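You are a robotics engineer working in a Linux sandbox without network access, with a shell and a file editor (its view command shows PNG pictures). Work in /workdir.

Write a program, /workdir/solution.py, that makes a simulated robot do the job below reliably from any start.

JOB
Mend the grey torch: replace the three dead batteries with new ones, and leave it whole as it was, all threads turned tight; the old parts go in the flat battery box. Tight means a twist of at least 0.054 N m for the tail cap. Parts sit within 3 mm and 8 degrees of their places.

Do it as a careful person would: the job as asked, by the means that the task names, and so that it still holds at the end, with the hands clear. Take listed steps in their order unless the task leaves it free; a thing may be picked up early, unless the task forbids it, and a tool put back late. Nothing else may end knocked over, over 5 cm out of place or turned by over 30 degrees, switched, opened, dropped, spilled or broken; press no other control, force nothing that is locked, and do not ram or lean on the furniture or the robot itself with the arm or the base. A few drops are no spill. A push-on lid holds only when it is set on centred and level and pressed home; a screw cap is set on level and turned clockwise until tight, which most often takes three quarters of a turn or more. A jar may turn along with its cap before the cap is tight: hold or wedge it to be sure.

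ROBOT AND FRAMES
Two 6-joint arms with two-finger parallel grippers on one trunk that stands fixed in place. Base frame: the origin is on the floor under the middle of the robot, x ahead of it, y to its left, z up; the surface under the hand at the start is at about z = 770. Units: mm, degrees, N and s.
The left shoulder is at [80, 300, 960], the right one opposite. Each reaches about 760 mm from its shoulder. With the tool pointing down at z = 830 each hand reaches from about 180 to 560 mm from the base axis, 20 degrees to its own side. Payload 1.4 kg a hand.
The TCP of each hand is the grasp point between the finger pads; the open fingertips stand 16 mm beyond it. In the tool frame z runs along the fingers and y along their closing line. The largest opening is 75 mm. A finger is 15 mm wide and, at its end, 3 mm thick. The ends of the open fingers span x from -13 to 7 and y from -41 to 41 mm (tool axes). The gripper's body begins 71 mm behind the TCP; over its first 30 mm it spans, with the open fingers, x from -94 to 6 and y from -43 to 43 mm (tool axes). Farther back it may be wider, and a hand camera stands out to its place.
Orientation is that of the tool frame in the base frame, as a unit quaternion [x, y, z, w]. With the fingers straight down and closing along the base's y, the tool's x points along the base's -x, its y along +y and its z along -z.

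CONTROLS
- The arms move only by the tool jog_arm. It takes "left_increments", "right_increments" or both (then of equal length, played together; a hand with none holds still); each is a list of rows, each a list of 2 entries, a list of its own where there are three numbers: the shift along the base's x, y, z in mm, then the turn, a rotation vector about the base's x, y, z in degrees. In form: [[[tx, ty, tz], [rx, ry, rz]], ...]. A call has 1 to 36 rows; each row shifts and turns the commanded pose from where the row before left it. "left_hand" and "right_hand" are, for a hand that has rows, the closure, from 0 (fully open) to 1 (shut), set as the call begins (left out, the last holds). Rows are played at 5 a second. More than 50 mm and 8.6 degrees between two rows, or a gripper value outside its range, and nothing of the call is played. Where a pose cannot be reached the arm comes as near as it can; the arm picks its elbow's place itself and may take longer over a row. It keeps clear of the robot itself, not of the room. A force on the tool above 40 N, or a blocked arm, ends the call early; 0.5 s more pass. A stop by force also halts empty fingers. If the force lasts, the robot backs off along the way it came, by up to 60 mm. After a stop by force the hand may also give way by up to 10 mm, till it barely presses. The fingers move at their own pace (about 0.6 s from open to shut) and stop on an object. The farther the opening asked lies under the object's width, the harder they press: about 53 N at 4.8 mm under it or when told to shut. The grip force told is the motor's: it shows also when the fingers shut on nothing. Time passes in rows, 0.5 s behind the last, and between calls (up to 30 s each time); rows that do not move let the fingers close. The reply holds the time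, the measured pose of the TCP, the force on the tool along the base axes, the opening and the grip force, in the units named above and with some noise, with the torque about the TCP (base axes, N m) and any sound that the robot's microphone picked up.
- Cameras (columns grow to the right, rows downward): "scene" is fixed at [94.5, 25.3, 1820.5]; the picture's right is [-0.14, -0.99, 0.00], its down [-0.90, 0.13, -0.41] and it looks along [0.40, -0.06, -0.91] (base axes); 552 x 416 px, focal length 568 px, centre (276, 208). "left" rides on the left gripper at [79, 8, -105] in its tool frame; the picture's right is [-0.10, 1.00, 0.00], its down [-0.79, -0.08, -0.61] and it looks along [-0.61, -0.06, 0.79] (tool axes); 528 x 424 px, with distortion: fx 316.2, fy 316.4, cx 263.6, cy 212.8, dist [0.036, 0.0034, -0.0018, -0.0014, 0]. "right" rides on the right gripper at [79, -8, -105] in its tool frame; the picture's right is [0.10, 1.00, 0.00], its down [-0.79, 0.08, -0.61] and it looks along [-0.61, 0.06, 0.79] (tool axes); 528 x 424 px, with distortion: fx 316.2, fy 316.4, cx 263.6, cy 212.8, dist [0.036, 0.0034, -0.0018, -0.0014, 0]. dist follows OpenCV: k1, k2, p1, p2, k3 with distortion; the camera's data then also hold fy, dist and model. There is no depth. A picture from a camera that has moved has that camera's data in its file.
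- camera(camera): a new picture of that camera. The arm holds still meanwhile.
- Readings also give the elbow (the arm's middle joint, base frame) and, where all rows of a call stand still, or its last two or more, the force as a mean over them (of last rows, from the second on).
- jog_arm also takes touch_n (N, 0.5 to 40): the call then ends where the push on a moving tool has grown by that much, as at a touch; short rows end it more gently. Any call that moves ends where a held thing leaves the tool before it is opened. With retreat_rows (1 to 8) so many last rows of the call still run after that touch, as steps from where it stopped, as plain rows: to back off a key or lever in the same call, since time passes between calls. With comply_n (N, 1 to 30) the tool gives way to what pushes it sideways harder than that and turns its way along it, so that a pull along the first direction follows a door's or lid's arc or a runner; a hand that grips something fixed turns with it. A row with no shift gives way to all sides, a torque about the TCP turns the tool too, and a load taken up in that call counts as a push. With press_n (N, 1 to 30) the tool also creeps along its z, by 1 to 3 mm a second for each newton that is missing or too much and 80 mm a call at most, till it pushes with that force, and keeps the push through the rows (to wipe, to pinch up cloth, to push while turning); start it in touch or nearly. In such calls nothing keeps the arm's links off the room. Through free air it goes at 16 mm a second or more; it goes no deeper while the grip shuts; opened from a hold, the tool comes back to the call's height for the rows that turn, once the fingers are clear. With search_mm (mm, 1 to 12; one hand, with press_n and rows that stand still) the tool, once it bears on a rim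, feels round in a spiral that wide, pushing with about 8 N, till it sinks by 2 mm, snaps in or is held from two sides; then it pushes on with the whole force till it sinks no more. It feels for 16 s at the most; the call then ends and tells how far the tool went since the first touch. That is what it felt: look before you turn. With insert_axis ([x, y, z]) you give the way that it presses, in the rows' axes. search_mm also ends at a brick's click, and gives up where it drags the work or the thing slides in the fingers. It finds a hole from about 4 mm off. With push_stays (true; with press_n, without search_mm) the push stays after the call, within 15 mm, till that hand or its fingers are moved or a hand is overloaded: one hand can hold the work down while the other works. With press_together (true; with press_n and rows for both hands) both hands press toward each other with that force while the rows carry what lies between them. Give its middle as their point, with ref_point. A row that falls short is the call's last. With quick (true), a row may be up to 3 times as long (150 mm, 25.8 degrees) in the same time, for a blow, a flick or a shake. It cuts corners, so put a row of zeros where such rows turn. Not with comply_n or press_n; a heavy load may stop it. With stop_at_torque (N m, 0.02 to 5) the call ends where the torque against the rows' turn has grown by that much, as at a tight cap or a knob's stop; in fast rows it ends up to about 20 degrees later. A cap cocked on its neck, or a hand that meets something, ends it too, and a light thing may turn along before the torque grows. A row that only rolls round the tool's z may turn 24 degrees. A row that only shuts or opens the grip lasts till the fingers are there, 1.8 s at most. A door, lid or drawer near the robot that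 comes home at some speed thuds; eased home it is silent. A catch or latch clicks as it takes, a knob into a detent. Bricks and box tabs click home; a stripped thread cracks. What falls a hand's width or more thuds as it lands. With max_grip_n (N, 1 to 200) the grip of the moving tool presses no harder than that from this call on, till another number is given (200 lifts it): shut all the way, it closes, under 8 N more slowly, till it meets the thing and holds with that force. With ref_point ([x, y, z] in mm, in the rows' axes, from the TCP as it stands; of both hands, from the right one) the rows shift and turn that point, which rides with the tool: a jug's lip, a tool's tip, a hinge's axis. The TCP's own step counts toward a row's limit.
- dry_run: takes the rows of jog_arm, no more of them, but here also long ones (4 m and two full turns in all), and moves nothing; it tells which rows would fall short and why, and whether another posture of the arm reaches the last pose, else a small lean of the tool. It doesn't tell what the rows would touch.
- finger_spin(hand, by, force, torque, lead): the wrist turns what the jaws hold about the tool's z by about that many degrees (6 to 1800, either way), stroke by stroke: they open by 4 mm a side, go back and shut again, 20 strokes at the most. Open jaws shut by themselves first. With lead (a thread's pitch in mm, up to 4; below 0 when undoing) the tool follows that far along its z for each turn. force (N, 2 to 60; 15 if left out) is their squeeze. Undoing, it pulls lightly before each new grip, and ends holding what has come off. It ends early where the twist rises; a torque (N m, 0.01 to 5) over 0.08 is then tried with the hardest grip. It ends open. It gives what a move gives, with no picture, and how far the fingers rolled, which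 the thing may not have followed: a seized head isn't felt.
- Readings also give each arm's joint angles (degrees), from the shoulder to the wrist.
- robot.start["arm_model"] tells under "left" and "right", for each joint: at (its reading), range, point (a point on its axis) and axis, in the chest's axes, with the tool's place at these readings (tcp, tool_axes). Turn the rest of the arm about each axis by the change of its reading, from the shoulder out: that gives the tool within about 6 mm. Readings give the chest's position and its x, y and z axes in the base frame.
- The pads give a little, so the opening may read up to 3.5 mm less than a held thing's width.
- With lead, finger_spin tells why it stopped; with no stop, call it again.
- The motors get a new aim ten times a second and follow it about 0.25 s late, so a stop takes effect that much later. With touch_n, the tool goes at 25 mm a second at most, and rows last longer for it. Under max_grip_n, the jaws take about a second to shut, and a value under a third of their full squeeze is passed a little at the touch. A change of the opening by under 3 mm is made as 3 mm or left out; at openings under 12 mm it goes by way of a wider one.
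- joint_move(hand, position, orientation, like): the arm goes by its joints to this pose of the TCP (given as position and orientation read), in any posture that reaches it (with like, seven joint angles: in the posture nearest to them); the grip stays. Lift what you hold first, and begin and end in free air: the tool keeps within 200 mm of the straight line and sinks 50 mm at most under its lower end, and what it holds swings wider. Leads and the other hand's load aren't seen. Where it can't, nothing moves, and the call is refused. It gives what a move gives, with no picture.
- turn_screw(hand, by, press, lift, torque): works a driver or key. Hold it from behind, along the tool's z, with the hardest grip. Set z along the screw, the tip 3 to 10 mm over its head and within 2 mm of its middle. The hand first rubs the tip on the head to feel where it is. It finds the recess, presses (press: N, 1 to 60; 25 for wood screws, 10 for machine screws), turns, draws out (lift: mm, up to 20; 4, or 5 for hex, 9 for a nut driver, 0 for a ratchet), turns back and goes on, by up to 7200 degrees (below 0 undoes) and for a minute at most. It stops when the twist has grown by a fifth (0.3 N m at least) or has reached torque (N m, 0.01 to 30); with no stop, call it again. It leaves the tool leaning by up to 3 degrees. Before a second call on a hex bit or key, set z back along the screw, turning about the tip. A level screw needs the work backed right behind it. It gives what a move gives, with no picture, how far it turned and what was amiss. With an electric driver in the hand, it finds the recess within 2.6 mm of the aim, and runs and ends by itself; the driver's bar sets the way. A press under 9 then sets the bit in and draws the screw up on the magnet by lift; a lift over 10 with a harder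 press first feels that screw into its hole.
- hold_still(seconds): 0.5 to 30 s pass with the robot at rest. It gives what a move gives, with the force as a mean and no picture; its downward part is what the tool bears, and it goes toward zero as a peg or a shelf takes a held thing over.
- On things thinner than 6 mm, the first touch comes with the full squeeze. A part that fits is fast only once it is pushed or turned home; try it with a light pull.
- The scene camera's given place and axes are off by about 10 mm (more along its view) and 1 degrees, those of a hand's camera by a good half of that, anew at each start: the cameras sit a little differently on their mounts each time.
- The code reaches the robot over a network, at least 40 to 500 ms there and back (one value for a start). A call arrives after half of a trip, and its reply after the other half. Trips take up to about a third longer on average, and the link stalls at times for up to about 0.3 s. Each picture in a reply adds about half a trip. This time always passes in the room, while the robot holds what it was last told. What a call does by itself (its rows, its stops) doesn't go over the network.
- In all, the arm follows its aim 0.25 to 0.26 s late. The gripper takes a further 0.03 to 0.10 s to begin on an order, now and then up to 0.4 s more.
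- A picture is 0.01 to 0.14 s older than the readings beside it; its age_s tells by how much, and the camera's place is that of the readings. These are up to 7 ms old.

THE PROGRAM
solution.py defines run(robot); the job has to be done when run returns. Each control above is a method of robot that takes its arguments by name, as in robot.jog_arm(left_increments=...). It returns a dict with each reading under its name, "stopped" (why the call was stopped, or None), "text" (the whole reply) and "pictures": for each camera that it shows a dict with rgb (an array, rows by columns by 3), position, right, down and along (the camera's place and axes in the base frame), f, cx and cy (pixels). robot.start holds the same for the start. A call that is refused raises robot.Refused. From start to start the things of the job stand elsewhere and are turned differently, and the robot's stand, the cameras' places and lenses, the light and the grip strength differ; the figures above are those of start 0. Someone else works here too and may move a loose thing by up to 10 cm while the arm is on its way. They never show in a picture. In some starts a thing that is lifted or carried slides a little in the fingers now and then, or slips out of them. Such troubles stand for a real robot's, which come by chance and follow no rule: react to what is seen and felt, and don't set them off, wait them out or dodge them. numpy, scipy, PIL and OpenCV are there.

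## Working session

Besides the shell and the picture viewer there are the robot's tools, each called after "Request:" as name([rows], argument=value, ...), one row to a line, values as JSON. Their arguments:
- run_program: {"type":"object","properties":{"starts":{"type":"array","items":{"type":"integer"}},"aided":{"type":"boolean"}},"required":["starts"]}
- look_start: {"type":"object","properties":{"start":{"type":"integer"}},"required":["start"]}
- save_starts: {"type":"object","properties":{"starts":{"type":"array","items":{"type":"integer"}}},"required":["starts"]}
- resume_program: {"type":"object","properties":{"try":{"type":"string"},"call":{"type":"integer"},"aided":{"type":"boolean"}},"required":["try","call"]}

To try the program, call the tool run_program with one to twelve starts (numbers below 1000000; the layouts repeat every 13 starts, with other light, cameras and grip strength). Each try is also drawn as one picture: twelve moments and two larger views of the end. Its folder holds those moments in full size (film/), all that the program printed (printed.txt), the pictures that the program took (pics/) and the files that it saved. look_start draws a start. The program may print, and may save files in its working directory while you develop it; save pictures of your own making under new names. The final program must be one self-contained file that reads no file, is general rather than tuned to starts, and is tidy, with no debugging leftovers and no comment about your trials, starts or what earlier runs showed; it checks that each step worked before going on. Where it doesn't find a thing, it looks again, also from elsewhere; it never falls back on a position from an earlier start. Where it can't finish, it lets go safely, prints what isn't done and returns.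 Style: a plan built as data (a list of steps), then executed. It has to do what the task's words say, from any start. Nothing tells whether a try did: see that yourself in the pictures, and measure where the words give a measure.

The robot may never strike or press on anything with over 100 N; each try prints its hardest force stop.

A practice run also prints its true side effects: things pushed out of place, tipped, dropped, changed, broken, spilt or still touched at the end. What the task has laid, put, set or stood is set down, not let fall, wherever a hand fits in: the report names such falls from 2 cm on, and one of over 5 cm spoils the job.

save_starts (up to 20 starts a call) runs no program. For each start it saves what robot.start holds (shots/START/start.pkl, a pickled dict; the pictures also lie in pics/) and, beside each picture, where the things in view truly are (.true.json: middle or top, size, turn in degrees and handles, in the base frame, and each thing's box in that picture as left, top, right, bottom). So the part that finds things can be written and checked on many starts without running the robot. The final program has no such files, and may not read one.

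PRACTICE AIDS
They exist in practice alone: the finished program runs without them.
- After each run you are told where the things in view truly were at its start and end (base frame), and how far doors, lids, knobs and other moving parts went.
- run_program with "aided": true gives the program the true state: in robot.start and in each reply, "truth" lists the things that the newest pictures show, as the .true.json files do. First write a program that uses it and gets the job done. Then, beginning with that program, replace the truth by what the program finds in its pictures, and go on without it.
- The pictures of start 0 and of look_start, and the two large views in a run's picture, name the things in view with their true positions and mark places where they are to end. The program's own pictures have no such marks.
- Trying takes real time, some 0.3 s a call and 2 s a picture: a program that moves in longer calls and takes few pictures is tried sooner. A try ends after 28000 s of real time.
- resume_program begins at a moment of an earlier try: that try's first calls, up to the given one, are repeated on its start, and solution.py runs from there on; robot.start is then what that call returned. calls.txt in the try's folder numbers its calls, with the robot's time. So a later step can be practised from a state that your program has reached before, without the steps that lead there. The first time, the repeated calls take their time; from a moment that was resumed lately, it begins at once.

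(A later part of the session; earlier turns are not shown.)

View /workdir/v/a.png

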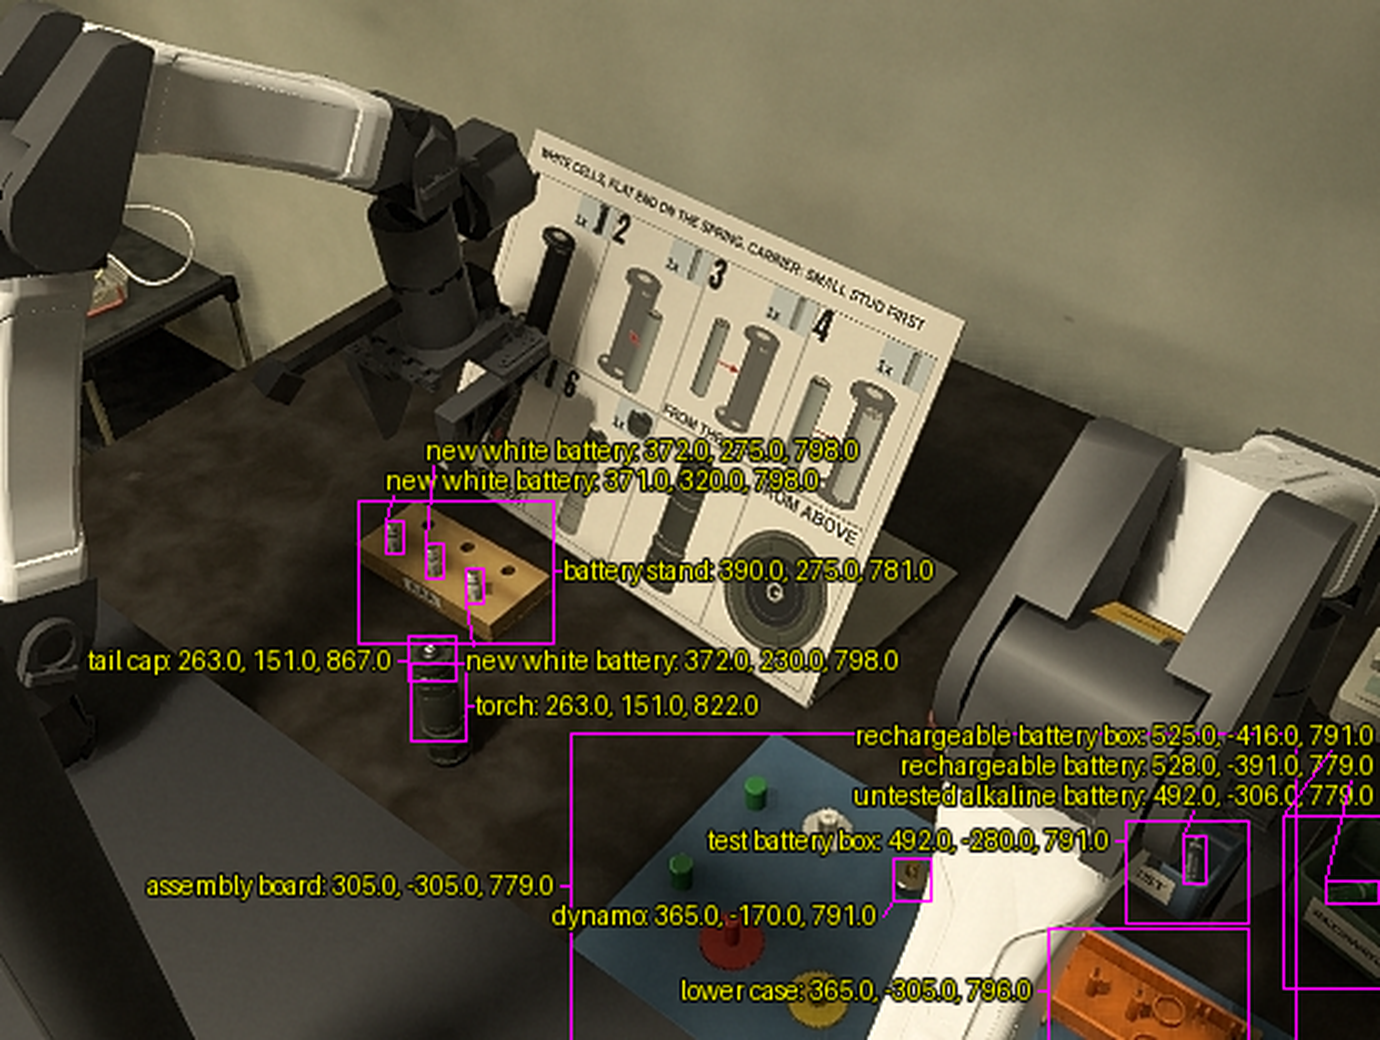

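View /workdir/v/b.png

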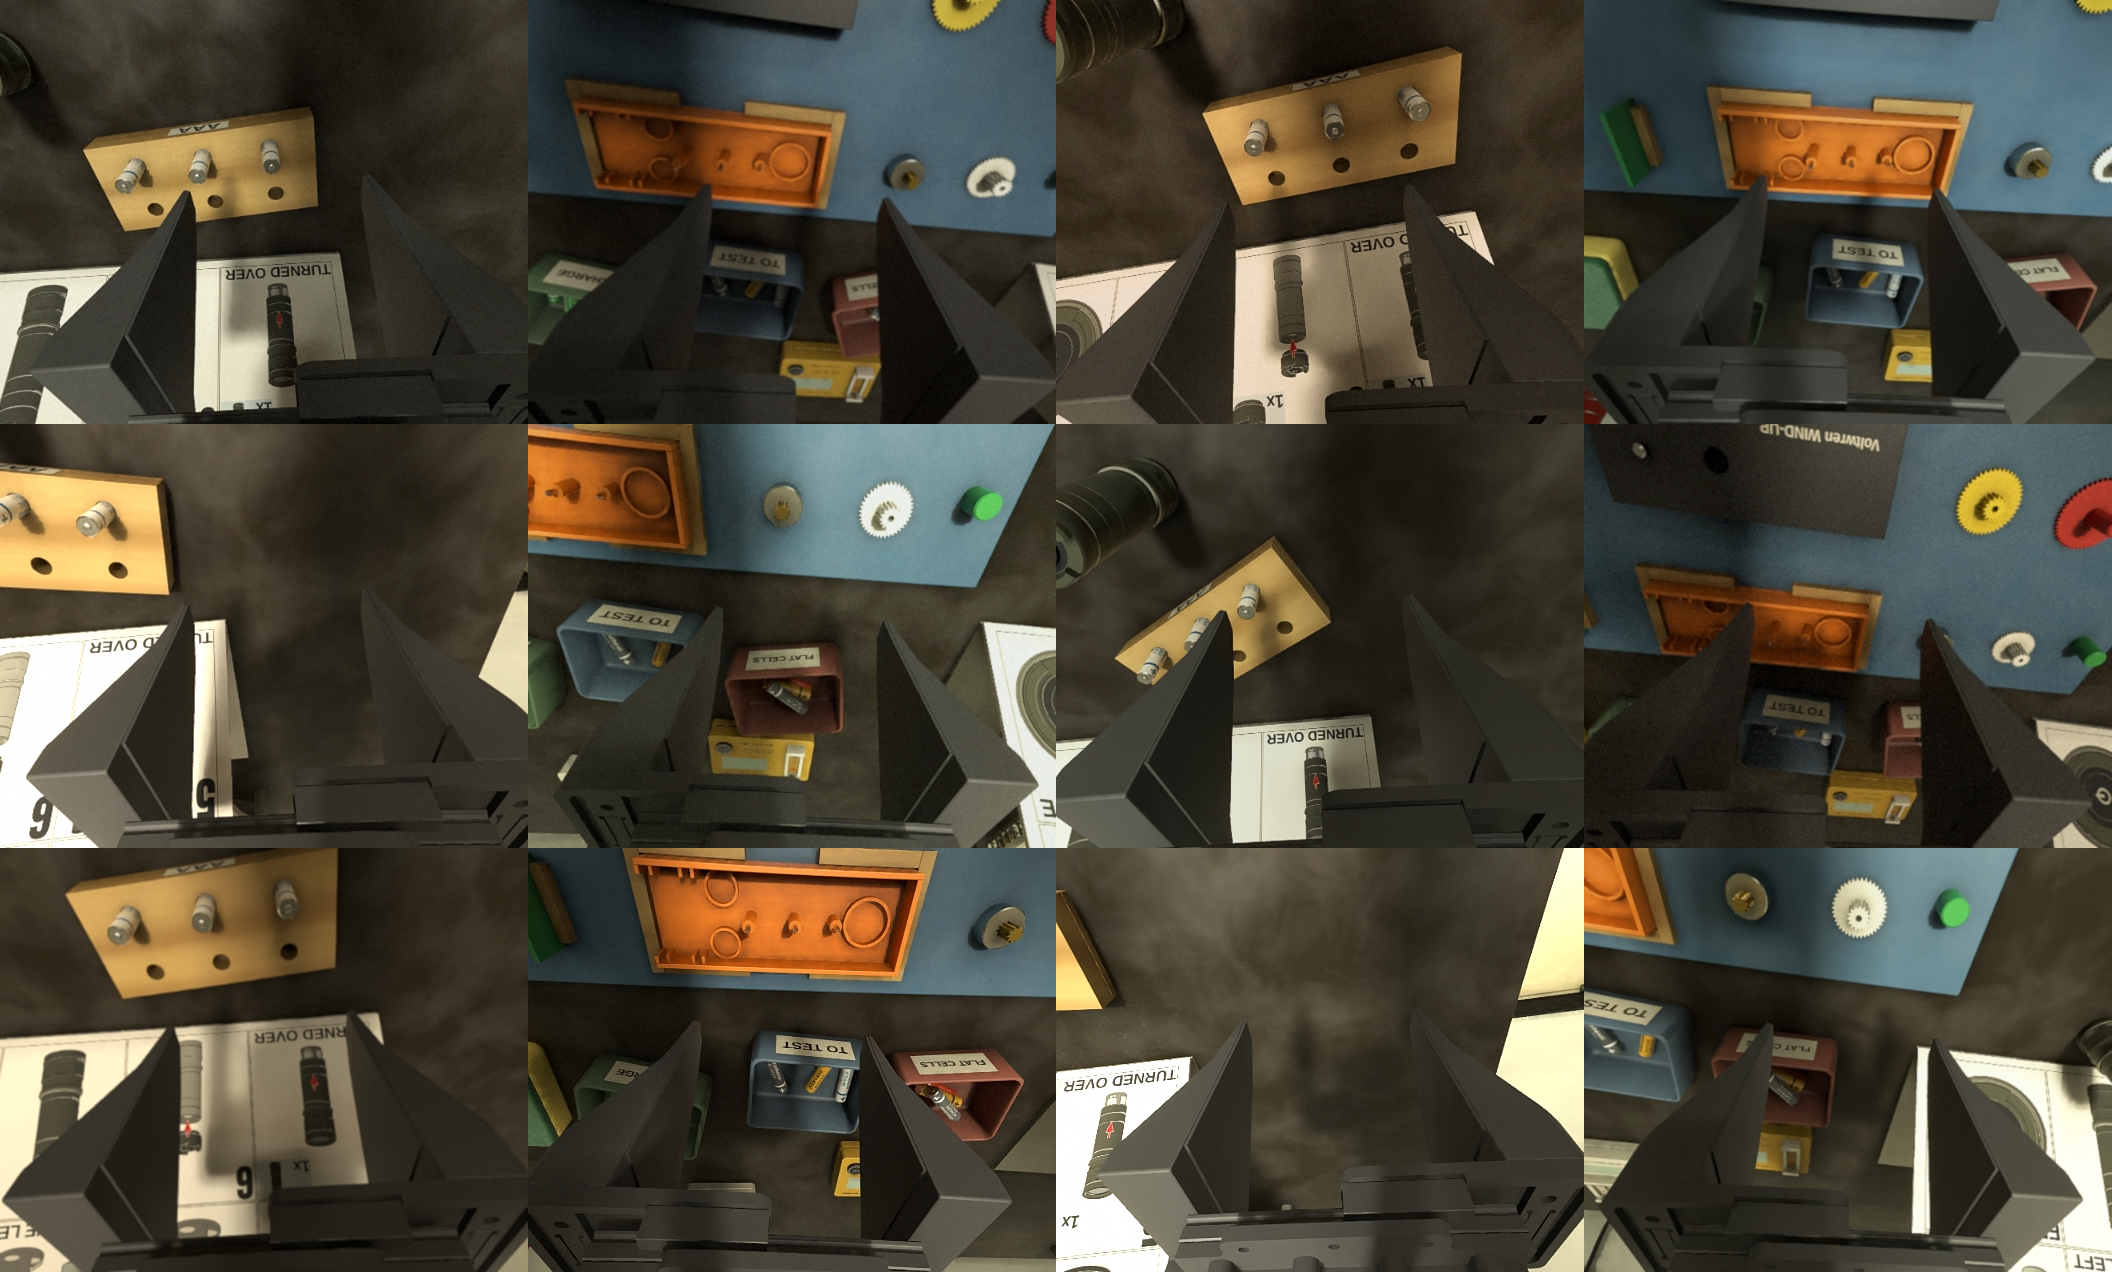

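```bash
cd /workdir && python3 -c "
import json
for t in json.load(open('shots/3/pics/000_left.true.json'))['things']+json.load(open('shots/3/pics/000_scene.true.json'))['things']:
    if 'torch' in t['name'] or 'cap' in t['name']: print(t)
"
cat > solution.py <<'EOF'
import numpy as np, os, sys
from scipy.spatial.transform import Rotation as Rot
def show(r,h):
    print(round(r['time'],1), r[h+'_position'], np.round((Rot.from_quat(r[h+'_orientation'])*Rot.from_quat([0,1,0,0]).inv()).as_rotvec(degrees=True),2), r[h+'_wrist_force'], r[h+'_moment'], r[h+'_grip_width'], r[h+'_joint angles'], r['stopped'], list(r['pictures']))
def run(robot):
    print(os.getcwd(), os.listdir('.'))
    print([m for m in dir(robot) if not m.startswith('_')])
    show(robot.start,'left')
    r=robot.jog_arm(left_increments=[[[0,0,20],[0,0,0]]]*3); show(r,'left'); print(r['text']); print(r.keys())
    r=robot.hold_still(seconds=1); show(r,'left'); print(r['text'])
    for k in range(4):
        r=robot.jog_arm(left_increments=[[[0,0,0],[0,0,0]]]); show(r,'left')
    for d in ([1,0,0],[0,1,0],[0,0,1],[-1,0,0],[0,-1,0],[0,0,-1]):
        for k in range(4):
            r=robot.jog_arm(left_increments=[[d,[0,0,0]]]); show(r,'left')
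    r=robot.jog_arm(left_increments=[[[-11,-30,0],[0,0,0]]]*5); show(r,'left')
    print(r['truth'])
    r=robot.camera(camera='left'); print(r['text']); print(r.keys())
    r=robot.dry_run(left_increments=[[[-11,-300,0],[0,0,0]]]*3); print(r['text']); print(r.keys())
    r=robot.jog_arm(left_increments=[[[0,0,0],[0,0,0]]]*5,left_hand=1); show(r,'left')
    r=robot.joint_move(hand='left',position=[420,150,980],orientation=[0,1,0,0]); show(r,'left'); print(r['text'])
    r=robot.jog_arm(left_increments=[[[0,0,0],[0,0,0]]]*5,left_hand=0); show(r,'left')
EOF
```

```text
{'name': 'torch', 'centre': [316.0, 228.0, 822.0], 'size': [29.0, 29.0, 80.0], 'yaw': -39.0, 'tilt': 0, 'foot_top_z': [782.0, 862.0], 'box': [7, -8, 114, 75]}
{'name': 'tail cap', 'centre': [316.0, 228.0, 867.0], 'size': [29.0, 29.0, 18.0], 'yaw': -39.0, 'tilt': 0, 'foot_top_z': [858.0, 876.0], 'box': [-12, -9, 38, 88]}
{'name': 'grey torch button', 'centre': [316.0, 228.0, 875.0], 'handles': [[316.0, 228.0, 876.0]], 'moves': 'slides', 'axis': [0.0, 0.0, -1.0], 'now': -0.0, 'shut_open': [0.0, 2.0]}
{'name': 'grey torch zoom head', 'centre': [316.0, 228.0, 786.0], 'handles': [[316.0, 228.0, 785.0]], 'moves': 'slides', 'axis': [0.0, 0.0, -1.0], 'now': 0.0, 'shut_open': [0.0, 14.0], 'box': [79, -5, 131, 51]}
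{'name': 'torch', 'centre': [316.0, 228.0, 822.0], 'size': [29.0, 29.0, 80.0], 'yaw': -39.0, 'tilt': 0, 'foot_top_z': [782.0, 862.0], 'box': [261, 284, 275, 303]}
{'name': 'tail cap', 'centre': [316.0, 228.0, 867.0], 'size': [29.0, 29.0, 18.0], 'yaw': -39.0, 'tilt': 0, 'foot_top_z': [858.0, 876.0], 'box': [261, 274, 275, 289]}
{'name': 'grey torch button', 'centre': [316.0, 228.0, 875.0], 'handles': [[316.0, 228.0, 876.0]], 'moves': 'slides', 'axis': [0.0, 0.0, -1.0], 'now': -0.0, 'shut_open': [0.0, 2.0], 'box': [265, 277, 272, 283]}
{'name': 'grey torch zoom head', 'centre': [316.0, 228.0, 786.0], 'handles': [[316.0, 228.0, 785.0]], 'moves': 'slides', 'axis': [0.0, 0.0, -1.0], 'now': 0.0, 'shut_open': [0.0, 14.0], 'box': [261, 295, 276, 312]}
```

Request:
run_program(starts=[1], aided=true)

```text
start 1: the program ran to its end; ended at 33 s after 36 calls; force stops 0; side effects: none; picture: runs/003_start1/film.png
truly, at the start (base frame, mm): torch middle [342.0, 147.0, 822.0], turned -41.0 degrees; new white battery middle [408.0, 299.0, 798.0], turned 150.0 degrees; new white battery middle [409.0, 254.0, 798.0], turned 150.0 degrees; new white battery middle [410.0, 209.0, 798.0], turned 150.0 degrees; tail cap middle [342.0, 147.0, 867.0], turned -41.0 degrees; lower case middle [415.0, -355.0, 796.0], turned -90.0 degrees; battery stand middle [427.0, 254.0, 781.0], turned -89.0 degrees; assembly board middle [355.0, -355.0, 779.0], turned -90.0 degrees; dynamo middle [415.0, -220.0, 791.0], turned -90.0 degrees; upper case middle [305.0, -355.0, 792.0], turned -90.0 degrees; middle gear middle [310.0, -220.0, 786.0], turned -90.0 degrees; untested alkaline battery middle [539.0, -317.0, 779.0], turned 157.0 degrees; test battery box middle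 [542.0, -330.0, 791.0], turned -95.0 degrees; small gear middle [415.0, -155.0, 788.0], turned -90.0 degrees; untested alkaline battery middle [550.0, -295.0, 779.0], turned -3.0 degrees; untested alkaline battery middle [542.0, -356.0, 779.0], turned 17.0 degrees
truly, at the end (base frame, mm): torch middle [342.0, 147.0, 822.0], turned -41.0 degrees; new white battery middle [408.0, 299.0, 798.0], turned 150.0 degrees; new white battery middle [409.0, 254.0, 798.0], turned 150.0 degrees; new white battery middle [410.0, 209.0, 798.0], turned 150.0 degrees; tail cap middle [342.0, 147.0, 867.0], turned -41.0 degrees; flat battery box top [557.0, -197.0, 773.0], turned -70.0 degrees; lower case middle [415.0, -355.0, 796.0], turned -90.0 degrees; assembly board middle [355.0, -355.0, 779.0], turned -90.0 degrees; dynamo middle [415.0, -220.0, 791.0], turned -90.0 degrees; grey torch button middle [342.0, 147.0, 875.0], slid to -0.0 (shut 0.0, open 2.0); upper case middle [305.0, -355.0, 792.0], turned -90.0 degrees; middle gear middle [310.0, -220.0, 786.0], turned -90.0 degrees; untested alkaline battery middle [539.0, -317.0, 779.0], turned 157.0 degrees; test battery box middle [542.0, -330.0, 791.0], turned -95.0 degrees; small gear middle [415.0, -155.0, 788.0], turned -90.0 degrees; untested alkaline battery middle [550.0, -295.0, 779.0], turned -3.0 degrees
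truly, parts that move: grey torch zoom head slides from 0 (shut) to 14 (open) mm: 0 at the start, 0 to 0 on the way, 0 at the end; grey torch button slides from 0 (shut) to 2 (open) mm: -0 at the start, -0 to -0 on the way, -0 at the end
ead', 'centre': [342.0, 147.0, 786.0], 'handles': [[342.0, 147.0, 785.0]], 'moves': 'slides', 'axis': [0.0, 0.0, -1.0], 'now': 0.0, 'shut_open': [0.0, 14.0]}, {'name': 'middle gear', 'centre': [310.0, -220.0, 786.0], 'size': [35.0, 33.0, 14.0], 'yaw': -90.0, 'tilt': 0, 'foot_top_z': [779.0, 792.0]}, {'name': 'untested alkaline battery', 'centre': [539.0, -317.0, 779.0], 'size': [44.0, 10.0, 10.0], 'yaw': 157.0, 'tilt': 0, 'foot_top_z': [774.0, 784.0]}, {'name': 'test battery box', 'centre': [542.0, -330.0, 791.0], 'size': [95.0, 75.0, 42.0], 'yaw': -95.0, 'tilt': 0, 'foot_top_z': [770.0, 812.0]}, {'name': 'small gear', 'centre': [415.0, -155.0, 788.0], 'size': [31.0, 29.0, 18.0], 'yaw': -90.0, 'tilt': 0, 'foot_top_z': [779.0, 797.0]}, {'name': 'untested alkaline battery', 'centre': [550.0, -295.0, 779.0], 'size': [44.0, 10.0, 10.0], 'yaw': -3.0, 'tilt': 0, 'foot_top_z': [774.0, 784.0]}, {'name': 'untested alkaline battery', 'centre': [542.0, -356.0, 779.0], 'size': [44.0, 10.0, 10.0], 'yaw': 17.0, 'tilt': 0, 'foot_top_z': [774.0, 784.0]}]
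taken
dict_keys(['stopped', 'text', 'taken', 'truth', 'pictures'])
left hand would fall short: row 1, 2, 3 (row 1: joint 4 at its end (1 is at the shoulder); short by 107.0 mm and 0.0 degrees; no clear posture reaches the last pose from here)
dict_keys(['stopped', 'text', 'left hand would fall short', 'truth', 'pictures'])
29.6 [342.3, 148.6, 938.0] [ 0.8   1.15 -1.6 ] [5.0, -1.4, 1.0] [-0.06, 0.05, -0.06] 0.0 [25.2, 21.2, 0.0, 89.1, 71.0, 90.2, 23.6] None []
30.8 [423.1, 148.9, 981.6] [-0.69 -2.18  0.57] [-8.2, 3.3, -4.8] [0.01, -0.07, 0.06] 0.0 [20.4, 36.7, 0.0, 55.3, 85.8, 90.2, 20.9] None []
time: 30.8
left_position: [423.1, 148.9, 981.6]
left_orientation: [-0.005, 1.0, -0.006, 0.019]
left_wrist_force: [-8.2, 3.3, -4.8]
left_moment: [0.01, -0.07, 0.06]
left_grip_width: 0.0
left_grasp_force: 43.4
left_joint angles: [20.4, 36.7, 0.0, 55.3, 85.8, 90.2, 20.9]
left_elbow: [226.9, 238.0, 1172.2]
right_position: [397.2, -303.6, 882.8]
right_orientation: [-0.003, 1.0, -0.005, 0.001]
right_wrist_force: [-0.1, 0.1, -0.6]
right_moment: [0.0, 0.03, 0.01]
right_grip_width: 75.0
right_grasp_force: 0.0
right_joint angles: [-0.3, 26.8, 0.0, 93.6, 59.5, 90.6, -0.6]
right_elbow: [199.0, -301.0, 1195.9]
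chest position: [0.1, 0.1, 959.9]
chest axes: [[1.0, 0.0, 0.0], [0.0, 1.0, 0.0], [0.0, 0.0, 1.0]]
33.2 [424.1, 148.7, 983.1] [-0.69 -2.41  0.46] [-1.3, 0.4, -0.6] [0.0, -0.05, 0.03] 75.0 [20.4, 36.8, 0.0, 54.7, 86.0, 90.2, 20.8] None []
```

```bash
cd /workdir && ls runs/003_start1 runs/003_start1/pics | head -30; cut -c1-260 runs/003_start1/printed.txt | grep -v '^right\|^chest' | head -62; head -5 runs/003_start1/calls.txt
```

```text
runs/003_start1:
calls.txt
film
film.png
pics
printed.txt
solution.py

runs/003_start1/pics:
000_left.json
000_left.png
000_right.json
000_right.png
000_scene.json
000_scene.png
036_left.json
036_left.png
/workdir/runs/003_start1 ['.link', 'solution.py', 'printed.txt', 'pics']
['Refused', 'start']
0.0 [397.2, 300.4, 883.3] [ 0.69 -0.11 -1.03] [-0.2, -0.4, -0.3] [0.0, 0.01, 0.02] 75.0 [0.4, 26.8, 0.0, 93.6, 59.5, 90.7, -0.6] None ['scene', 'right', 'left']
1.2 [399.4, 300.3, 932.0] [ 0.69  0.34 -1.03] [0.4, 0.1, -1.0] [0.0, -0.08, 0.01] 75.0 [0.4, 25.7, 0.0, 84.0, 70.8, 90.7, -0.6] None []
time: 1.2
left_position: [399.4, 300.3, 932.0]
left_orientation: [0.009, 1.0, 0.006, -0.003]
left_wrist_force: [0.4, 0.1, -1.0]
left_moment: [0.0, -0.08, 0.01]
left_grip_width: 75.0
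left_grasp_force: 0.0
left_joint angles: [0.4, 25.7, 0.0, 84.0, 70.8, 90.7, -0.6]
left_elbow: [194.1, 298.9, 1198.1]
left joints allow a turn about the tool's z of: [120.0, -120.0]
dict_keys(['stopped', 'text', 'time', 'left_position', 'left_orientation', 'left_wrist_force', 'left_moment', 'left_grip_width', 'left_grasp_force', 'left_joint angles', 'left_elbow', 'right_position', 'right_orientation', 'right_wrist_force', 'right_moment', 
2.8 [395.1, 300.0, 933.1] [ 0.69  1.37 -1.03] [0.7, 0.2, -1.7] [0.0, -0.04, -0.01] 75.0 [0.4, 25.6, 0.0, 84.0, 71.8, 90.7, -0.6] None []
time: 2.8
left_position: [395.1, 300.0, 933.1]
left_orientation: [0.009, 1.0, 0.006, -0.012]
left_wrist_force: [0.7, 0.2, -1.7]
left_mean force: [0.3, -0.19, -2.26]
left_moment: [0.0, -0.04, -0.01]
left_grip_width: 75.0
left_grasp_force: 0.1
left_joint angles: [0.4, 25.6, 0.0, 84.0, 71.8, 90.7, -0.6]
left_elbow: [194.1, 298.9, 1198.1]
3.6 [395.2, 300.0, 933.2] [ 0.69  1.37 -1.03] [0.1, 0.0, -2.3] [0.01, -0.03, 0.04] 75.0 [0.4, 25.6, 0.0, 83.9, 71.8, 90.7, -0.6] None []
4.4 [395.2, 300.0, 933.3] [ 0.69  1.37 -1.03] [1.1, -0.5, -2.4] [-0.02, -0.03, 0.02] 75.0 [0.4, 25.6, 0.0, 83.9, 71.8, 90.7, -0.6] None []
5.2 [395.3, 300.0, 933.4] [ 0.69  1.37 -1.03] [-0.5, -0.1, -1.9] [0.01, -0.05, -0.03] 75.0 [0.4, 25.6, 0.0, 83.9, 71.8, 90.7, -0.6] None []
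6.0 [395.4, 300.0, 933.5] [ 0.69  1.37 -1.03] [-0.1, 0.0, -2.1] [0.01, -0.05, 0.02] 75.0 [0.4, 25.6, 0.0, 83.9, 71.8, 90.7, -0.6] None []
6.9 [395.8, 300.5, 933.7] [ 0.69  1.26 -1.03] [-2.0, -0.2, -2.4] [0.0, -0.02, 0.02] 75.0 [0.4, 25.6, 0.0, 83.8, 71.8, 90.7, -0.6] None []
7.7 [395.8, 300.5, 933.8] [ 0.69  1.26 -1.03] [-1.9, 0.4, -2.3] [0.01, -0.02, 0.01] 75.0 [0.4, 25.6, 0.0, 83.8, 71.8, 90.7, -0.6] None []
8.5 [397.3, 300.1, 935.3] [ 0.69  1.03 -1.03] [-1.2, 0.4, -1.3] [-0.02, -0.05, -0.01] 75.0 [0.4, 25.6, 0.0, 83.4, 72.0, 90.7, -0.6] None []
9.3 [398.6, 300.1, 937.4] [ 0.69  0.69 -1.03] [-3.5, -0.4, -2.8] [0.0, -0.03, 0.02] 75.0 [0.4, 25.6, 0.0, 82.9, 72.2, 90.7, -0.6] None []
10.1 [398.7, 300.9, 937.9] [ 0.69  0.69 -0.92] [-2.9, -0.1, -1.7] [0.01, -0.05, 0.03] 75.0 [0.3, 25.6, 0.0, 82.8, 72.3, 90.7, -0.6] None []
10.9 [398.9, 301.1, 938.0] [ 0.69  0.69 -0.92] [-1.0, -0.5, -1.1] [0.03, -0.01, 0.03] 75.0 [0.3, 25.6, 0.0, 82.7, 72.3, 90.7, -0.7] None []
11.7 [399.0, 301.9, 938.2] [ 0.69  0.69 -0.8 ] [-1.0, -1.2, -1.0] [0.01, -0.01, 0.03] 75.0 [0.1, 25.6, 0.0, 82.7, 72.3, 90.7, -0.7] None []
12.6 [399.0, 302.0, 938.3] [ 0.69  0.57 -0.8 ] [-1.3, -1.0, -2.3] [0.0, -0.02, 0.05] 75.0 [0.1, 25.6, 0.0, 82.7, 72.3, 90.7, -0.7] None []
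13.4 [398.8, 302.0, 938.5] [ 0.69  0.69 -0.8 ] [-3.3, -0.1, -2.7] [0.0, -0.05, 0.05] 75.0 [0.1, 25.6, 0.0, 82.7, 72.4, 90.7, -0.7] None []
14.2 [398.3, 302.1, 938.8] [ 0.69  0.8  -0.8 ] [-2.6, -1.1, -2.0] [0.01, -0.06, 0.04] 75.0 [0.1, 25.6, 0.0, 82.6, 72.6, 90.7, -0.7] None []
15.0 [398.3, 302.1, 940.0] [ 0.69  0.8  -0.8 ] [-2.6, -0.8, -1.9] [0.0, -0.04, 0.04] 75.0 [0.1, 25.6, 0.0, 82.4, 72.8, 90.7, -0.7] None []
15.8 [399.3, 302.2, 941.5] [ 0.69  0.57 -0.8 ] [-2.4, -0.6, -2.0] [0.0, -0.04, 0.04] 75.0 [0.1, 25.6, 0.0, 82.0, 73.0, 90.7, -0.7] None []
16.7 [398.9, 302.1, 941.7] [ 0.69  0.69 -0.8 ] [-0.5, 0.2, -2.0] [-0.02, -0.02, 0.05] 75.0 [0.1, 25.6, 0.0, 82.0, 73.1, 90.7, -0.7] None []
17.5 [399.1, 302.1, 941.8] [ 0.69  0.57 -0.8 ] [1.9, -0.5, -1.3] [-0.01, -0.02, 0.05] 75.0 [0.1, 25.6, 0.0, 81.9, 73.1, 90.7, -0.7] None []
18.3 [399.1, 302.1, 941.9] [ 0.69  0.57 -0.8 ] [1.2, -0.5, -0.7] [0.0, 0.0, 0.04] 75.0 [0.1, 25.6, 0.0, 81.9, 73.1, 90.7, -0.7] None []
19.1 [399.3, 302.3, 942.1] [ 0.69  0.57 -0.8 ] [4.9, 0.0, 1.5] [-0.01, -0.01, 0.06] 75.0 [0.0, 25.5, 0.0, 81.9, 73.1, 90.7, -0.7] None []
19.9 [399.2, 302.1, 942.1] [ 0.69  0.57 -0.8 ] [4.2, -1.0, 0.8] [0.0, -0.03, 0.03] 75.0 [0.1, 25.5, 0.0, 81.9, 73.1, 90.7, -0.7] None []
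20.7 [399.1, 301.8, 942.1] [ 0.69  0.57 -0.8 ] [4.0, 0.8, -0.1] [0.0, -0.04, 0.0] 75.0 [0.1, 25.5, 0.0, 82.0, 73.1, 90.7, -0.7] None []
21.6 [399.2, 301.0, 942.1] [ 0.69  0.46 -0.92] [5.3, -0.5, 1.1] [0.0, 0.0, -0.02] 75.0 [0.2, 25.5, 0.0, 82.0, 73.1, 90.7, -0.7] None []
22.4 [399.1, 300.7, 942.1] [ 0.69  0.46 -0.92] [5.6, 0.1, 1.9] [-0.02, 0.03, -0.01] 75.0 [0.3, 25.5, 0.0, 82.0, 73.1, 90.7, -0.7] None []
23.2 [399.1, 300.3, 942.1] [ 0.69  0.57 -1.03] [4.4, 0.2, 0.0] [0.01, -0.04, 0.01] 75.0 [0.4, 25.5, 0.0, 82.0, 73.1, 90.7, -0.6] None []
24.0 [399.3, 300.7, 942.0] [ 0.69  0.46 -1.03] [5.0, 0.8, 1.5] [-0.02, 0.02, -0.02] 75.0 [0.3, 25.5, 0.0, 82.0, 73.0, 90.7, -0.7] None []
24.8 [399.4, 301.0, 941.9] [ 0.69  0.46 -0.92] [4.9, -0.5, 2.0] [-0.01, 0.04, -0.01] 75.0 [0.3, 25.5, 0.0, 82.0, 73.0, 90.7, -0.7] None []
25.6 [397.8, 300.8, 940.3] [ 0.69  0.8  -1.03] [5.2, 0.6, 0.9] [0.03, 0.08, 0.02] 75.0 [0.3, 25.5, 0.0, 82.5, 72.9, 90.7, -0.7] None []
27.2 [342.7, 150.1, 938.1] [ 0.69  1.15 -2.64] [3.7, -2.5, 1.0] [0.06, 0.01, -0.08] 75.0 [25.0, 21.2, 0.0, 89.1, 71.1, 90.2, 22.5] None []
[{'name': 'torch', 'centre': [342.0, 147.0, 822.0], 'size': [29.0, 29.0, 80.0], 'yaw': -41.0, 'tilt': 0, 'foot_top_z': [782.0, 862.0]}, {'name': 'new white battery', 'centre': [408.0, 299.0, 798.0], 'size': [44.0, 10.0, 10.0], 'yaw': 150.0, 'tilt': 90, 'foot_t
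taken
dict_keys(['stopped', 'text', 'taken', 'truth', 'pictures'])
left hand would fall short: row 1, 2, 3 (row 1: joint 4 at its end (1 is at the shoulder); short by 107.0 mm and 0.0 degrees; no clear posture reaches the last pose from here)
dict_keys(['stopped', 'text', 'left hand would fall short', 'truth', 'pictures'])
29.6 [342.3, 148.6, 938.0] [ 0.8   1.15 -1.6 ] [5.0, -1.4, 1.0] [-0.06, 0.05, -0.06] 0.0 [25.2, 21.2, 0.0, 89.1, 71.0, 90.2, 23.6] None []
30.8 [423.1, 148.9, 981.6] [-0.69 -2.18  0.57] [-8.2, 3.3, -4.8] [0.01, -0.07, 0.06] 0.0 [20.4, 36.7, 0.0, 55.3, 85.8, 90.2, 20.9] None []
1 1.2 s jog_arm
2 2.8 s hold_still
3 3.6 s jog_arm
4 4.4 s jog_arm
5 5.2 s jog_arm
```

View /workdir/runs/003_start1/film.png

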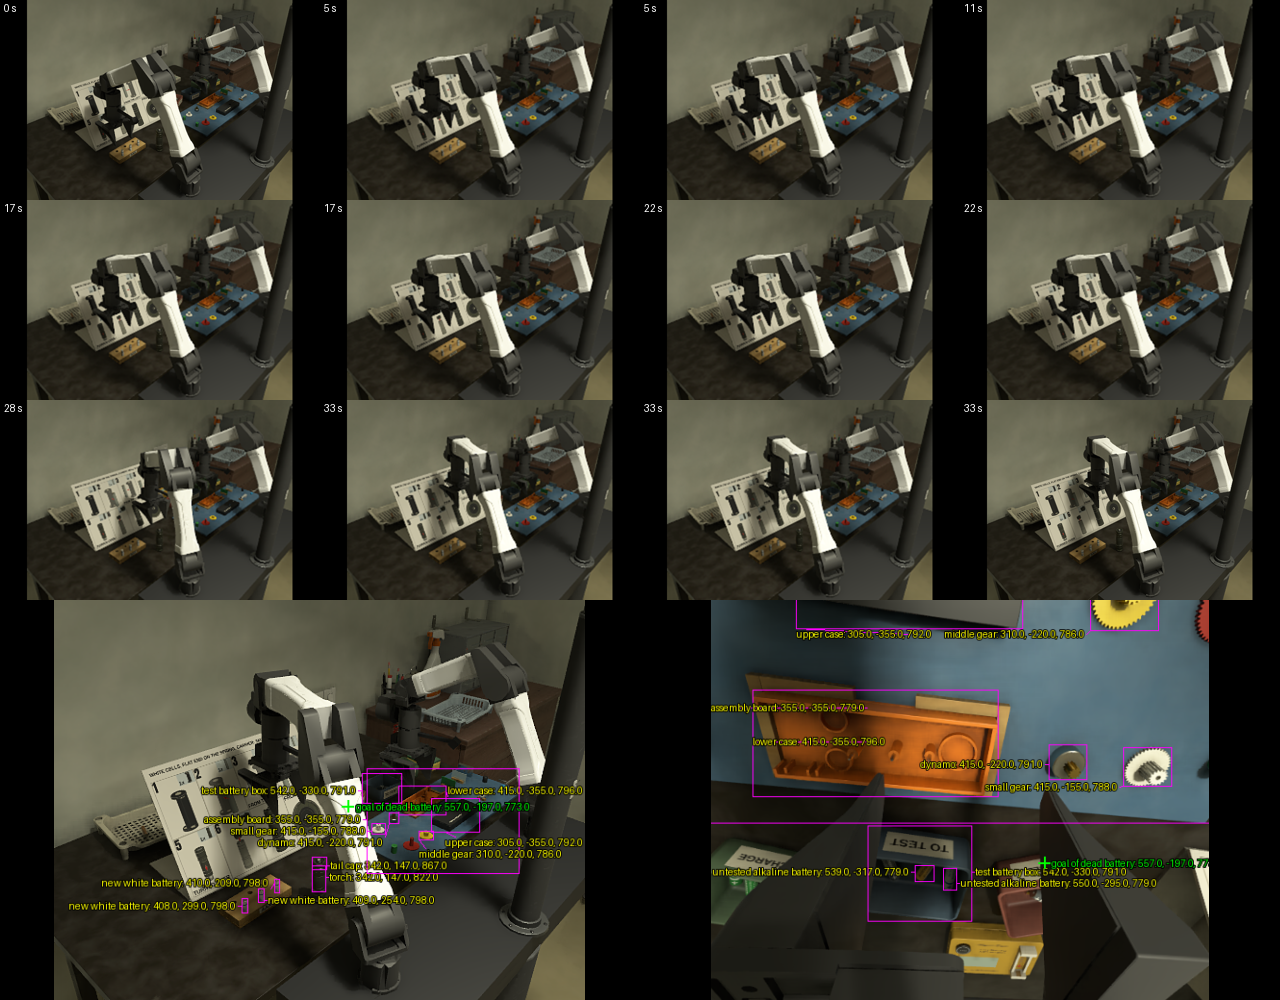

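```bash
mkdir -p /workdir/dev && cd /workdir && cat > dev/kin.py <<'EOF'
import numpy as np, cv2
from scipy.spatial.transform import Rotation as Rot

def unit(v):
    v=np.asarray(v,float); return v/np.linalg.norm(v)
def rotv(v):
    return cv2.Rodrigues(np.radians(np.asarray(v,float)))[0]
def vrot(R):
    return Rot.from_matrix(R).as_rotvec(degrees=True)
def pose(p=(0,0,0),R=np.eye(3)):
    T=np.eye(4); T[:3,:3]=R; T[:3,3]=p; return T
def inv(T):
    return pose(-T[:3,:3].T@T[:3,3],T[:3,:3].T)
def xf(T,P):
    return np.asarray(P,float)@T[:3,:3].T+T[:3,3]
def frame(z,x=None,y=None):
    z=unit(z)
    if x is not None:
        y=unit(np.cross(z,x)); x=np.cross(y,z)
    else:
        x=unit(np.cross(y,z)); y=np.cross(z,x)
    return np.c_[x,y,z]
DOWN=frame([0,0,-1],x=[-1,0,0])
IDX=[0,1,3,4,5,6]
class Kin:
    def __init__(s,start,h):
        m=start['arm_model'][h]; c=np.array(start['chest position'])
        s.at=np.array(m['at'])[IDX]; s.rng=np.array(m['range'])[IDX]
        s.pt=np.array(m['point'])[IDX]+c; s.ax=np.array([unit(a) for a in np.array(m['axis'])[IDX]])
        A=np.array(m['tool_axes']); s.T0=pose(np.array(m['tcp'])+c,frame(A[2],x=A[0]))
    def chain(s,q):
        T=np.eye(4); out=[]
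        for i in range(6):
            R=rotv(s.ax[i]*(q[i]-s.at[i])); T=T@pose(s.pt[i]-R@s.pt[i],R); out.append(T)
        return out
    def fk(s,q): return s.chain(q)[-1]@s.T0
    def jac(s,q):
        C=s.chain(q); T=C[-1]@s.T0; J=np.zeros((6,6))
        for i in range(6):
            a=C[i][:3,:3]@s.ax[i]; p=xf(C[i],s.pt[i])
            J[:3,i]=np.cross(a,T[:3,3]-p)*np.pi/180; J[3:,i]=a
        return T,J
    def ik(s,G,q=None,n=40):
        q=s.at.copy() if q is None else np.array(q,float)
        W=np.array([1,1,1,3,3,3.])
        for _ in range(n):
            T,J=s.jac(q); e=np.r_[G[:3,3]-T[:3,3],vrot(G[:3,:3]@T[:3,:3].T)]*W
            if np.linalg.norm(e)<.01: break
            J=J*W[:,None]; d=np.linalg.solve(J.T@J+.02*np.eye(6),J.T@e)
            q=np.clip(q+d*min(1,20/np.abs(d).max()),s.rng[:,0],s.rng[:,1])
        return q,np.linalg.norm(e)
    def margin(s,q): return min((q-s.rng[:,0]).min(),(s.rng[:,1]-q).min())
def rd(r,h): return pose(r[h+'_position'],Rot.from_quat(r[h+'_orientation']).as_matrix())
def rq(r,h): return np.array(r[h+'_joint angles'])[IDX]
def campose(p): return pose(p['position'],frame(p['along'],x=p['right']))
def Kof(p): return np.array([[p['f'],0,p['cx']],[0,p.get('fy',p['f']),p['cy']],[0,0,1.]]),np.array(p.get('dist',np.zeros(5)),float)
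def diff(A,B): return np.r_[A[:3,3]-B[:3,3],vrot(A[:3,:3]@B[:3,:3].T)]
EOF
cat > dev/xlib.py <<'EOF'
import pickle
np.set_printoptions(precision=2,suppress=True,linewidth=200)
class X:
    def __init__(s,robot):
        s.rb=robot; s.r=robot.start; s.n=0; s.log=[]; s.truth={}
        st=robot.start if 'arm_model' in robot.start else pickle.load(open('/workdir/shots/1/start.pkl','rb'))
        s.kin={h:Kin(st,h) for h in('left','right')}; s.take(robot.start,'start',{})
    def take(s,r,name,kw):
        if 'left_position' in r: s.r=r
        for t in r.get('truth',[]): s.truth[t['name']]=t
        s.things=r.get('truth',[])
        s.log.append((name,kw,r)); return r
    def call(s,name,**kw):
        r=s.take(getattr(s.rb,name)(**kw),name,kw)
        extra=[l for l in r['text'].split('\n') if not l.startswith(('time','left_','right_','chest','taken','left joints allow','right joints allow'))]
        if r['stopped'] or extra: print('  !',len(s.log)-1,name,r['stopped'],extra)
        return r
    def T(s,h): return rd(s.r,h)
    def q(s,h): return rq(s.r,h)
    def jog(s,h,d,step=30,ang=7,tail=0,hand=None,**kw):
        d=np.asarray(d,float)
        if len(d)==3: d=np.r_[d,0,0,0]
        n=int(max(1,np.ceil(np.linalg.norm(d[:3])/step),np.ceil(np.linalg.norm(d[3:])/ang)))
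        rows=[[list(d[:3]/n),list(d[3:]/n)]]*n+[[[0,0,0],[0,0,0]]]*tail
        if hand is not None: kw[h+'_hand']=hand
        for i in range(0,len(rows),36):
            r=s.call('jog_arm',**{h+'_increments':rows[i:i+36]},**kw)
            if r['stopped']: break
        return r
    def go(s,h,G,it=3,tol=.7,**kw):
        r=s.jog(h,diff(G,s.T(h)),tail=1,**kw)
        for k in range(it):
            e=diff(G,s.T(h))
            if r['stopped'] or (np.linalg.norm(e[:3])<tol and np.linalg.norm(e[3:])<1.5*tol): break
            r=s.jog(h,e*[.9,.9,.9,.7,.7,.7],tail=1)
        return r
    def jm(s,h,G):
        q,e=s.kin[h].ik(G,s.q(h)); print('jm',h,q,e)
        return s.call('joint_move',hand=h,position=list(G[:3,3]),orientation=list(Rot.from_matrix(G[:3,:3]).as_quat()),like=list(np.insert(q,2,0)))
    def grip(s,h,w,f=None,n=1):
        kw={} if f is None else {'max_grip_n':f}
        return s.jog(h,[0,0,0],tail=n-1,hand=float(np.clip(1-w/75,0,1)),**kw)
    def pic(s,c,name=None):
        r=s.call('camera',camera=c); p=r['pictures'][c]
        if name: cv2.imwrite(name+'.png',p['rgb'][:,:,::-1])
        r['name']=name; r['state']={k:v for k,v in s.r.items() if k not in('pictures','text')}
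        return p
    def show(s,h,tag=''):
        r=s.r; print(tag,'#',len(s.log)-1,h,r[h+'_position'],'q',s.q(h),'F',r[h+'_wrist_force'],'M',r[h+'_moment'],'w',r[h+'_grip_width'],r[h+'_grasp_force'])
    def tr(s,*names):
        for t in s.things:
            if any(n in t['name'] for n in names): print('    T',t['name'],t.get('centre',t.get('top')),t.get('size',''),'yaw',t.get('yaw'),'tilt',t.get('tilt'),t.get('foot_top_z',''),t.get('now',''))
    def save(s): pickle.dump(s.log,open('log.pkl','wb'))
def run(robot):
    x=X(robot)
    try: main(x)
    finally: x.save()
EOF
cat > mk.sh <<'EOF'
#!/bin/bash
cd /workdir; cat dev/kin.py dev/xlib.py "$@" > solution.py; python3 -m py_compile solution.py
EOF
chmod +x mk.sh
python3 - <<'EOF'
import sys,pickle; sys.path.insert(0,'dev')
from kin import *
np.set_printoptions(precision=2,suppress=True,linewidth=200)
for i in (1,2,5):
  d=pickle.load(open(f'shots/{i}/start.pkl','rb'))
  for h in ('left','right'):
    k=Kin(d,h); print(diff(k.fk(rq(d,h)),rd(d,h)), (inv(rd(d,h))@campose(d['pictures'][h]))[:3].ravel(), [d['pictures'][h][a] for a in ('f','fy','cx','cy','dist')])
d=pickle.load(open(f'shots/1/start.pkl','rb'));k=Kin(d,'left')
print(k.fk([20.4,36.8,54.7,86,90.2,20.8])[:3,3],k.fk([25.2, 21.2,  89.1, 71.0, 90.2, 23.6])[:3,3])
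print(xf(inv(k.T0),k.pt)); print(k.ax@k.T0[:3,:3]); print(k.pt)
for h in ('left','right'):
  k=Kin(d,h);print(h,k.ax)
k=Kin(d,'left')
for z in (790,830,870,900,950,1000,1050):
    print(z,[r for r in range(100,700,20) if k.ik(pose([60+r,300,z],DOWN))[1]<.1])
EOF
```

```text
[-0.03 -0.21 -0.33  0.01  0.02  0.03] [  -0.1    -0.79   -0.61   78.93    1.     -0.08   -0.06    7.54   -0.     -0.61    0.79 -105.07] [316.2, 316.4, 263.6, 212.8, array([ 0.04,  0.  , -0.  , -0.  ,  0.  ])]
[ 0.13  0.17  0.15 -0.02 -0.09  0.06] [   0.1    -0.79   -0.61   79.84    1.      0.08    0.06   -7.77   -0.     -0.61    0.79 -104.83] [316.2, 316.4, 263.6, 212.8, array([ 0.04,  0.  , -0.  , -0.  ,  0.  ])]
[-0.04  0.09 -0.14 -0.    0.02 -0.04] [  -0.1    -0.79   -0.61   78.95    1.     -0.08   -0.06    7.74    0.     -0.61    0.79 -105.06] [316.2, 316.4, 263.6, 212.8, array([ 0.04,  0.  , -0.  , -0.  ,  0.  ])]
[-0.26  0.01 -0.26  0.01  0.01 -0.05] [   0.1    -0.79   -0.61   79.74    1.      0.08    0.06   -8.07    0.     -0.61    0.79 -104.57] [316.2, 316.4, 263.6, 212.8, array([ 0.04,  0.  , -0.  , -0.  ,  0.  ])]
[ 0.33  0.11 -0.01  0.02  0.03  0.04] [  -0.1    -0.79   -0.61   79.02    1.     -0.08   -0.06    7.82   -0.     -0.61    0.79 -105.04] [316.2, 316.4, 263.6, 212.8, array([ 0.04,  0.  , -0.  , -0.  ,  0.  ])]
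[ 0.24 -0.1   0.13 -0.01  0.02  0.01] [   0.1    -0.79   -0.61   78.78    1.      0.08    0.06   -7.31    0.     -0.61    0.79 -104.77] [316.2, 316.4, 263.6, 212.8, array([ 0.04,  0.  , -0.  , -0.  ,  0.  ])]
[424.07 148.62 982.97] [342.59 148.28 937.95]
[[ 337.07   -5.49  -36.54]
 [ 316.97   -4.85  -77.39]
 [ 197.53   -0.77 -312.79]
 [ -44.09    0.86 -240.31]
 [ -83.52    0.43 -166.32]
 [ -44.03    0.03 -131.01]]
[[ 0.   -0.01  1.  ]
 [ 0.01  1.    0.01]
 [ 0.01  1.    0.01]
 [ 0.01  1.    0.01]
 [-1.    0.01  0.  ]
 [-0.   -0.   -1.  ]]
[[  60.1  300.1  919. ]
 [  80.1  299.9  959.9]
 [ 199.   299.1 1195.6]
 [ 440.8  297.5 1123.7]
 [ 480.4  297.3 1049.8]
 [ 441.   298.  1014.4]]
left [[ 0.    0.   -1.  ]
 [ 0.01  1.    0.  ]
 [ 0.01  1.    0.  ]
 [ 0.01  1.    0.  ]
 [ 1.   -0.01  0.  ]
 [-0.   -0.01  1.  ]]
right [[ 0.    0.    1.  ]
 [ 0.    1.    0.  ]
 [ 0.    1.    0.  ]
 [ 0.    1.    0.  ]
 [-1.    0.   -0.  ]
 [ 0.   -0.01 -1.  ]]
790 [100, 120, 140, 160, 180, 200, 220, 240, 260, 280, 300, 320, 340, 360, 380, 400, 420, 440, 460, 480]
830 [100, 120, 140, 160, 180, 200, 220, 240, 260, 280, 300, 320, 340, 360, 380, 400, 420, 440, 460, 480]
870 [100, 120, 140, 160, 180, 200, 220, 240, 260, 280, 300, 320, 340, 360, 380, 400, 420, 440, 460]
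900 [100, 120, 140, 160, 180, 200, 220, 240, 260, 280, 300, 320, 340, 360, 380, 400, 420, 440]
950 [100, 120, 140, 160, 180, 200, 220, 240, 260, 280, 300, 320, 340, 360, 380, 400]
1000 [100, 120, 140, 160, 180, 200, 220, 240, 260, 280, 300, 320, 340]
1050 []
```

View /workdir/runs/003_start1/pics/036_left.png

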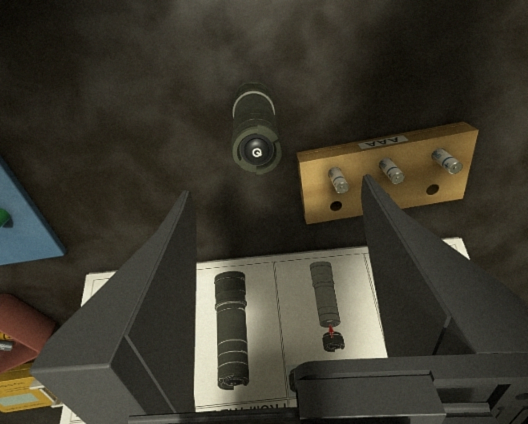

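```bash
cd /workdir && python3 - <<'EOF'
import sys,pickle,json; sys.path.insert(0,'dev')
from kin import *
np.set_printoptions(precision=1,suppress=True,linewidth=200)
def hit(p,uv,z):
    K,D=Kof(p); n=cv2.undistortPoints(np.array([[uv]],float),K,D)[0,0]; C=campose(p); d=C[:3,:3]@[*n,1]
    return C[:3,3]+d*(z-C[2,3])/d[2]
p=json.load(open('runs/003_start1/pics/036_left.json'))
print(hit(p,(257,152),876),'342,147'); 
for uv in ((342,187),(396,176),(452,166)): print(hit(p,uv,820))
print('410,209 409,254 408,299')
p=json.load(open('runs/003_start1/pics/000_left.json'))
for uv in ((123,184),(198,174),(271,164)): print(hit(p,uv,820))
# are the truth boxes drawn with the true camera?
for i in (1,3,11):
  p=json.load(open(f'shots/{i}/pics/000_left.json'))
  for t in json.load(open(f'shots/{i}/pics/000_left.true.json'))['things']:
    if 'white' in t['name'] and 'box' in t:
        b=t['box']; print(i,t['centre'],b,hit(p,((b[0]+b[2])/2,(b[1]+b[3])/2),803))
EOF
cat > dev/e1.py <<'EOF'
def main(x):
    L='left'
    x.go(L,pose([330,200,960],DOWN),it=0)
    R=rotv([0,-25,0])@DOWN
    for k,(y,z,xx) in enumerate([(270,1010,440),(170,1010,440),(80,1010,440),(0,1010,440),(270,900,410)]):
        x.go(L,pose([xx,y,z],R),it=0); x.show(L); x.pic(L,f'card{k}')
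    x.go(L,pose([405,254,850],DOWN),it=1); x.pic(L,'cells')
    x.go(L,pose([380,200,930],DOWN),it=0)
    x.go(L,pose([342,147,905],DOWN),it=2); x.pic(L,'torch'); x.show(L)
EOF
./mk.sh dev/e1.py
```

```text
[345.9 145.4 876. ] 342,147
[413.7 206.9 820. ]
[409.4 250.2 820. ]
[406.5 292.9 820. ]
410,209 409,254 408,299
[415.1 211.5 820. ]
[413.5 259.1 820. ]
[411.9 304.1 820. ]
1 [408.0, 299.0, 798.0] [261, 139, 280, 174] [415.9 303.9 803. ]
1 [409.0, 254.0, 798.0] [188, 149, 212, 184] [417.6 256.8 803. ]
1 [410.0, 209.0, 798.0] [115, 158, 146, 194] [419.4 209.1 803. ]
3 [387.0, 355.0, 798.0] [341, 85, 375, 122] [387.9 350.9 803. ]
3 [386.0, 310.0, 798.0] [267, 103, 288, 140] [393.4 303.7 803. ]
3 [386.0, 265.0, 798.0] [188, 119, 213, 157] [398.8 254.8 803. ]
11 [371.0, 320.0, 798.0] [274, 32, 298, 72] [358.6 318.6 803. ]
11 [372.0, 275.0, 798.0] [191, 45, 216, 85] [359.9 271.5 803. ]
11 [372.0, 230.0, 798.0] [107, 58, 142, 98] [361.9 224.6 803. ]
```

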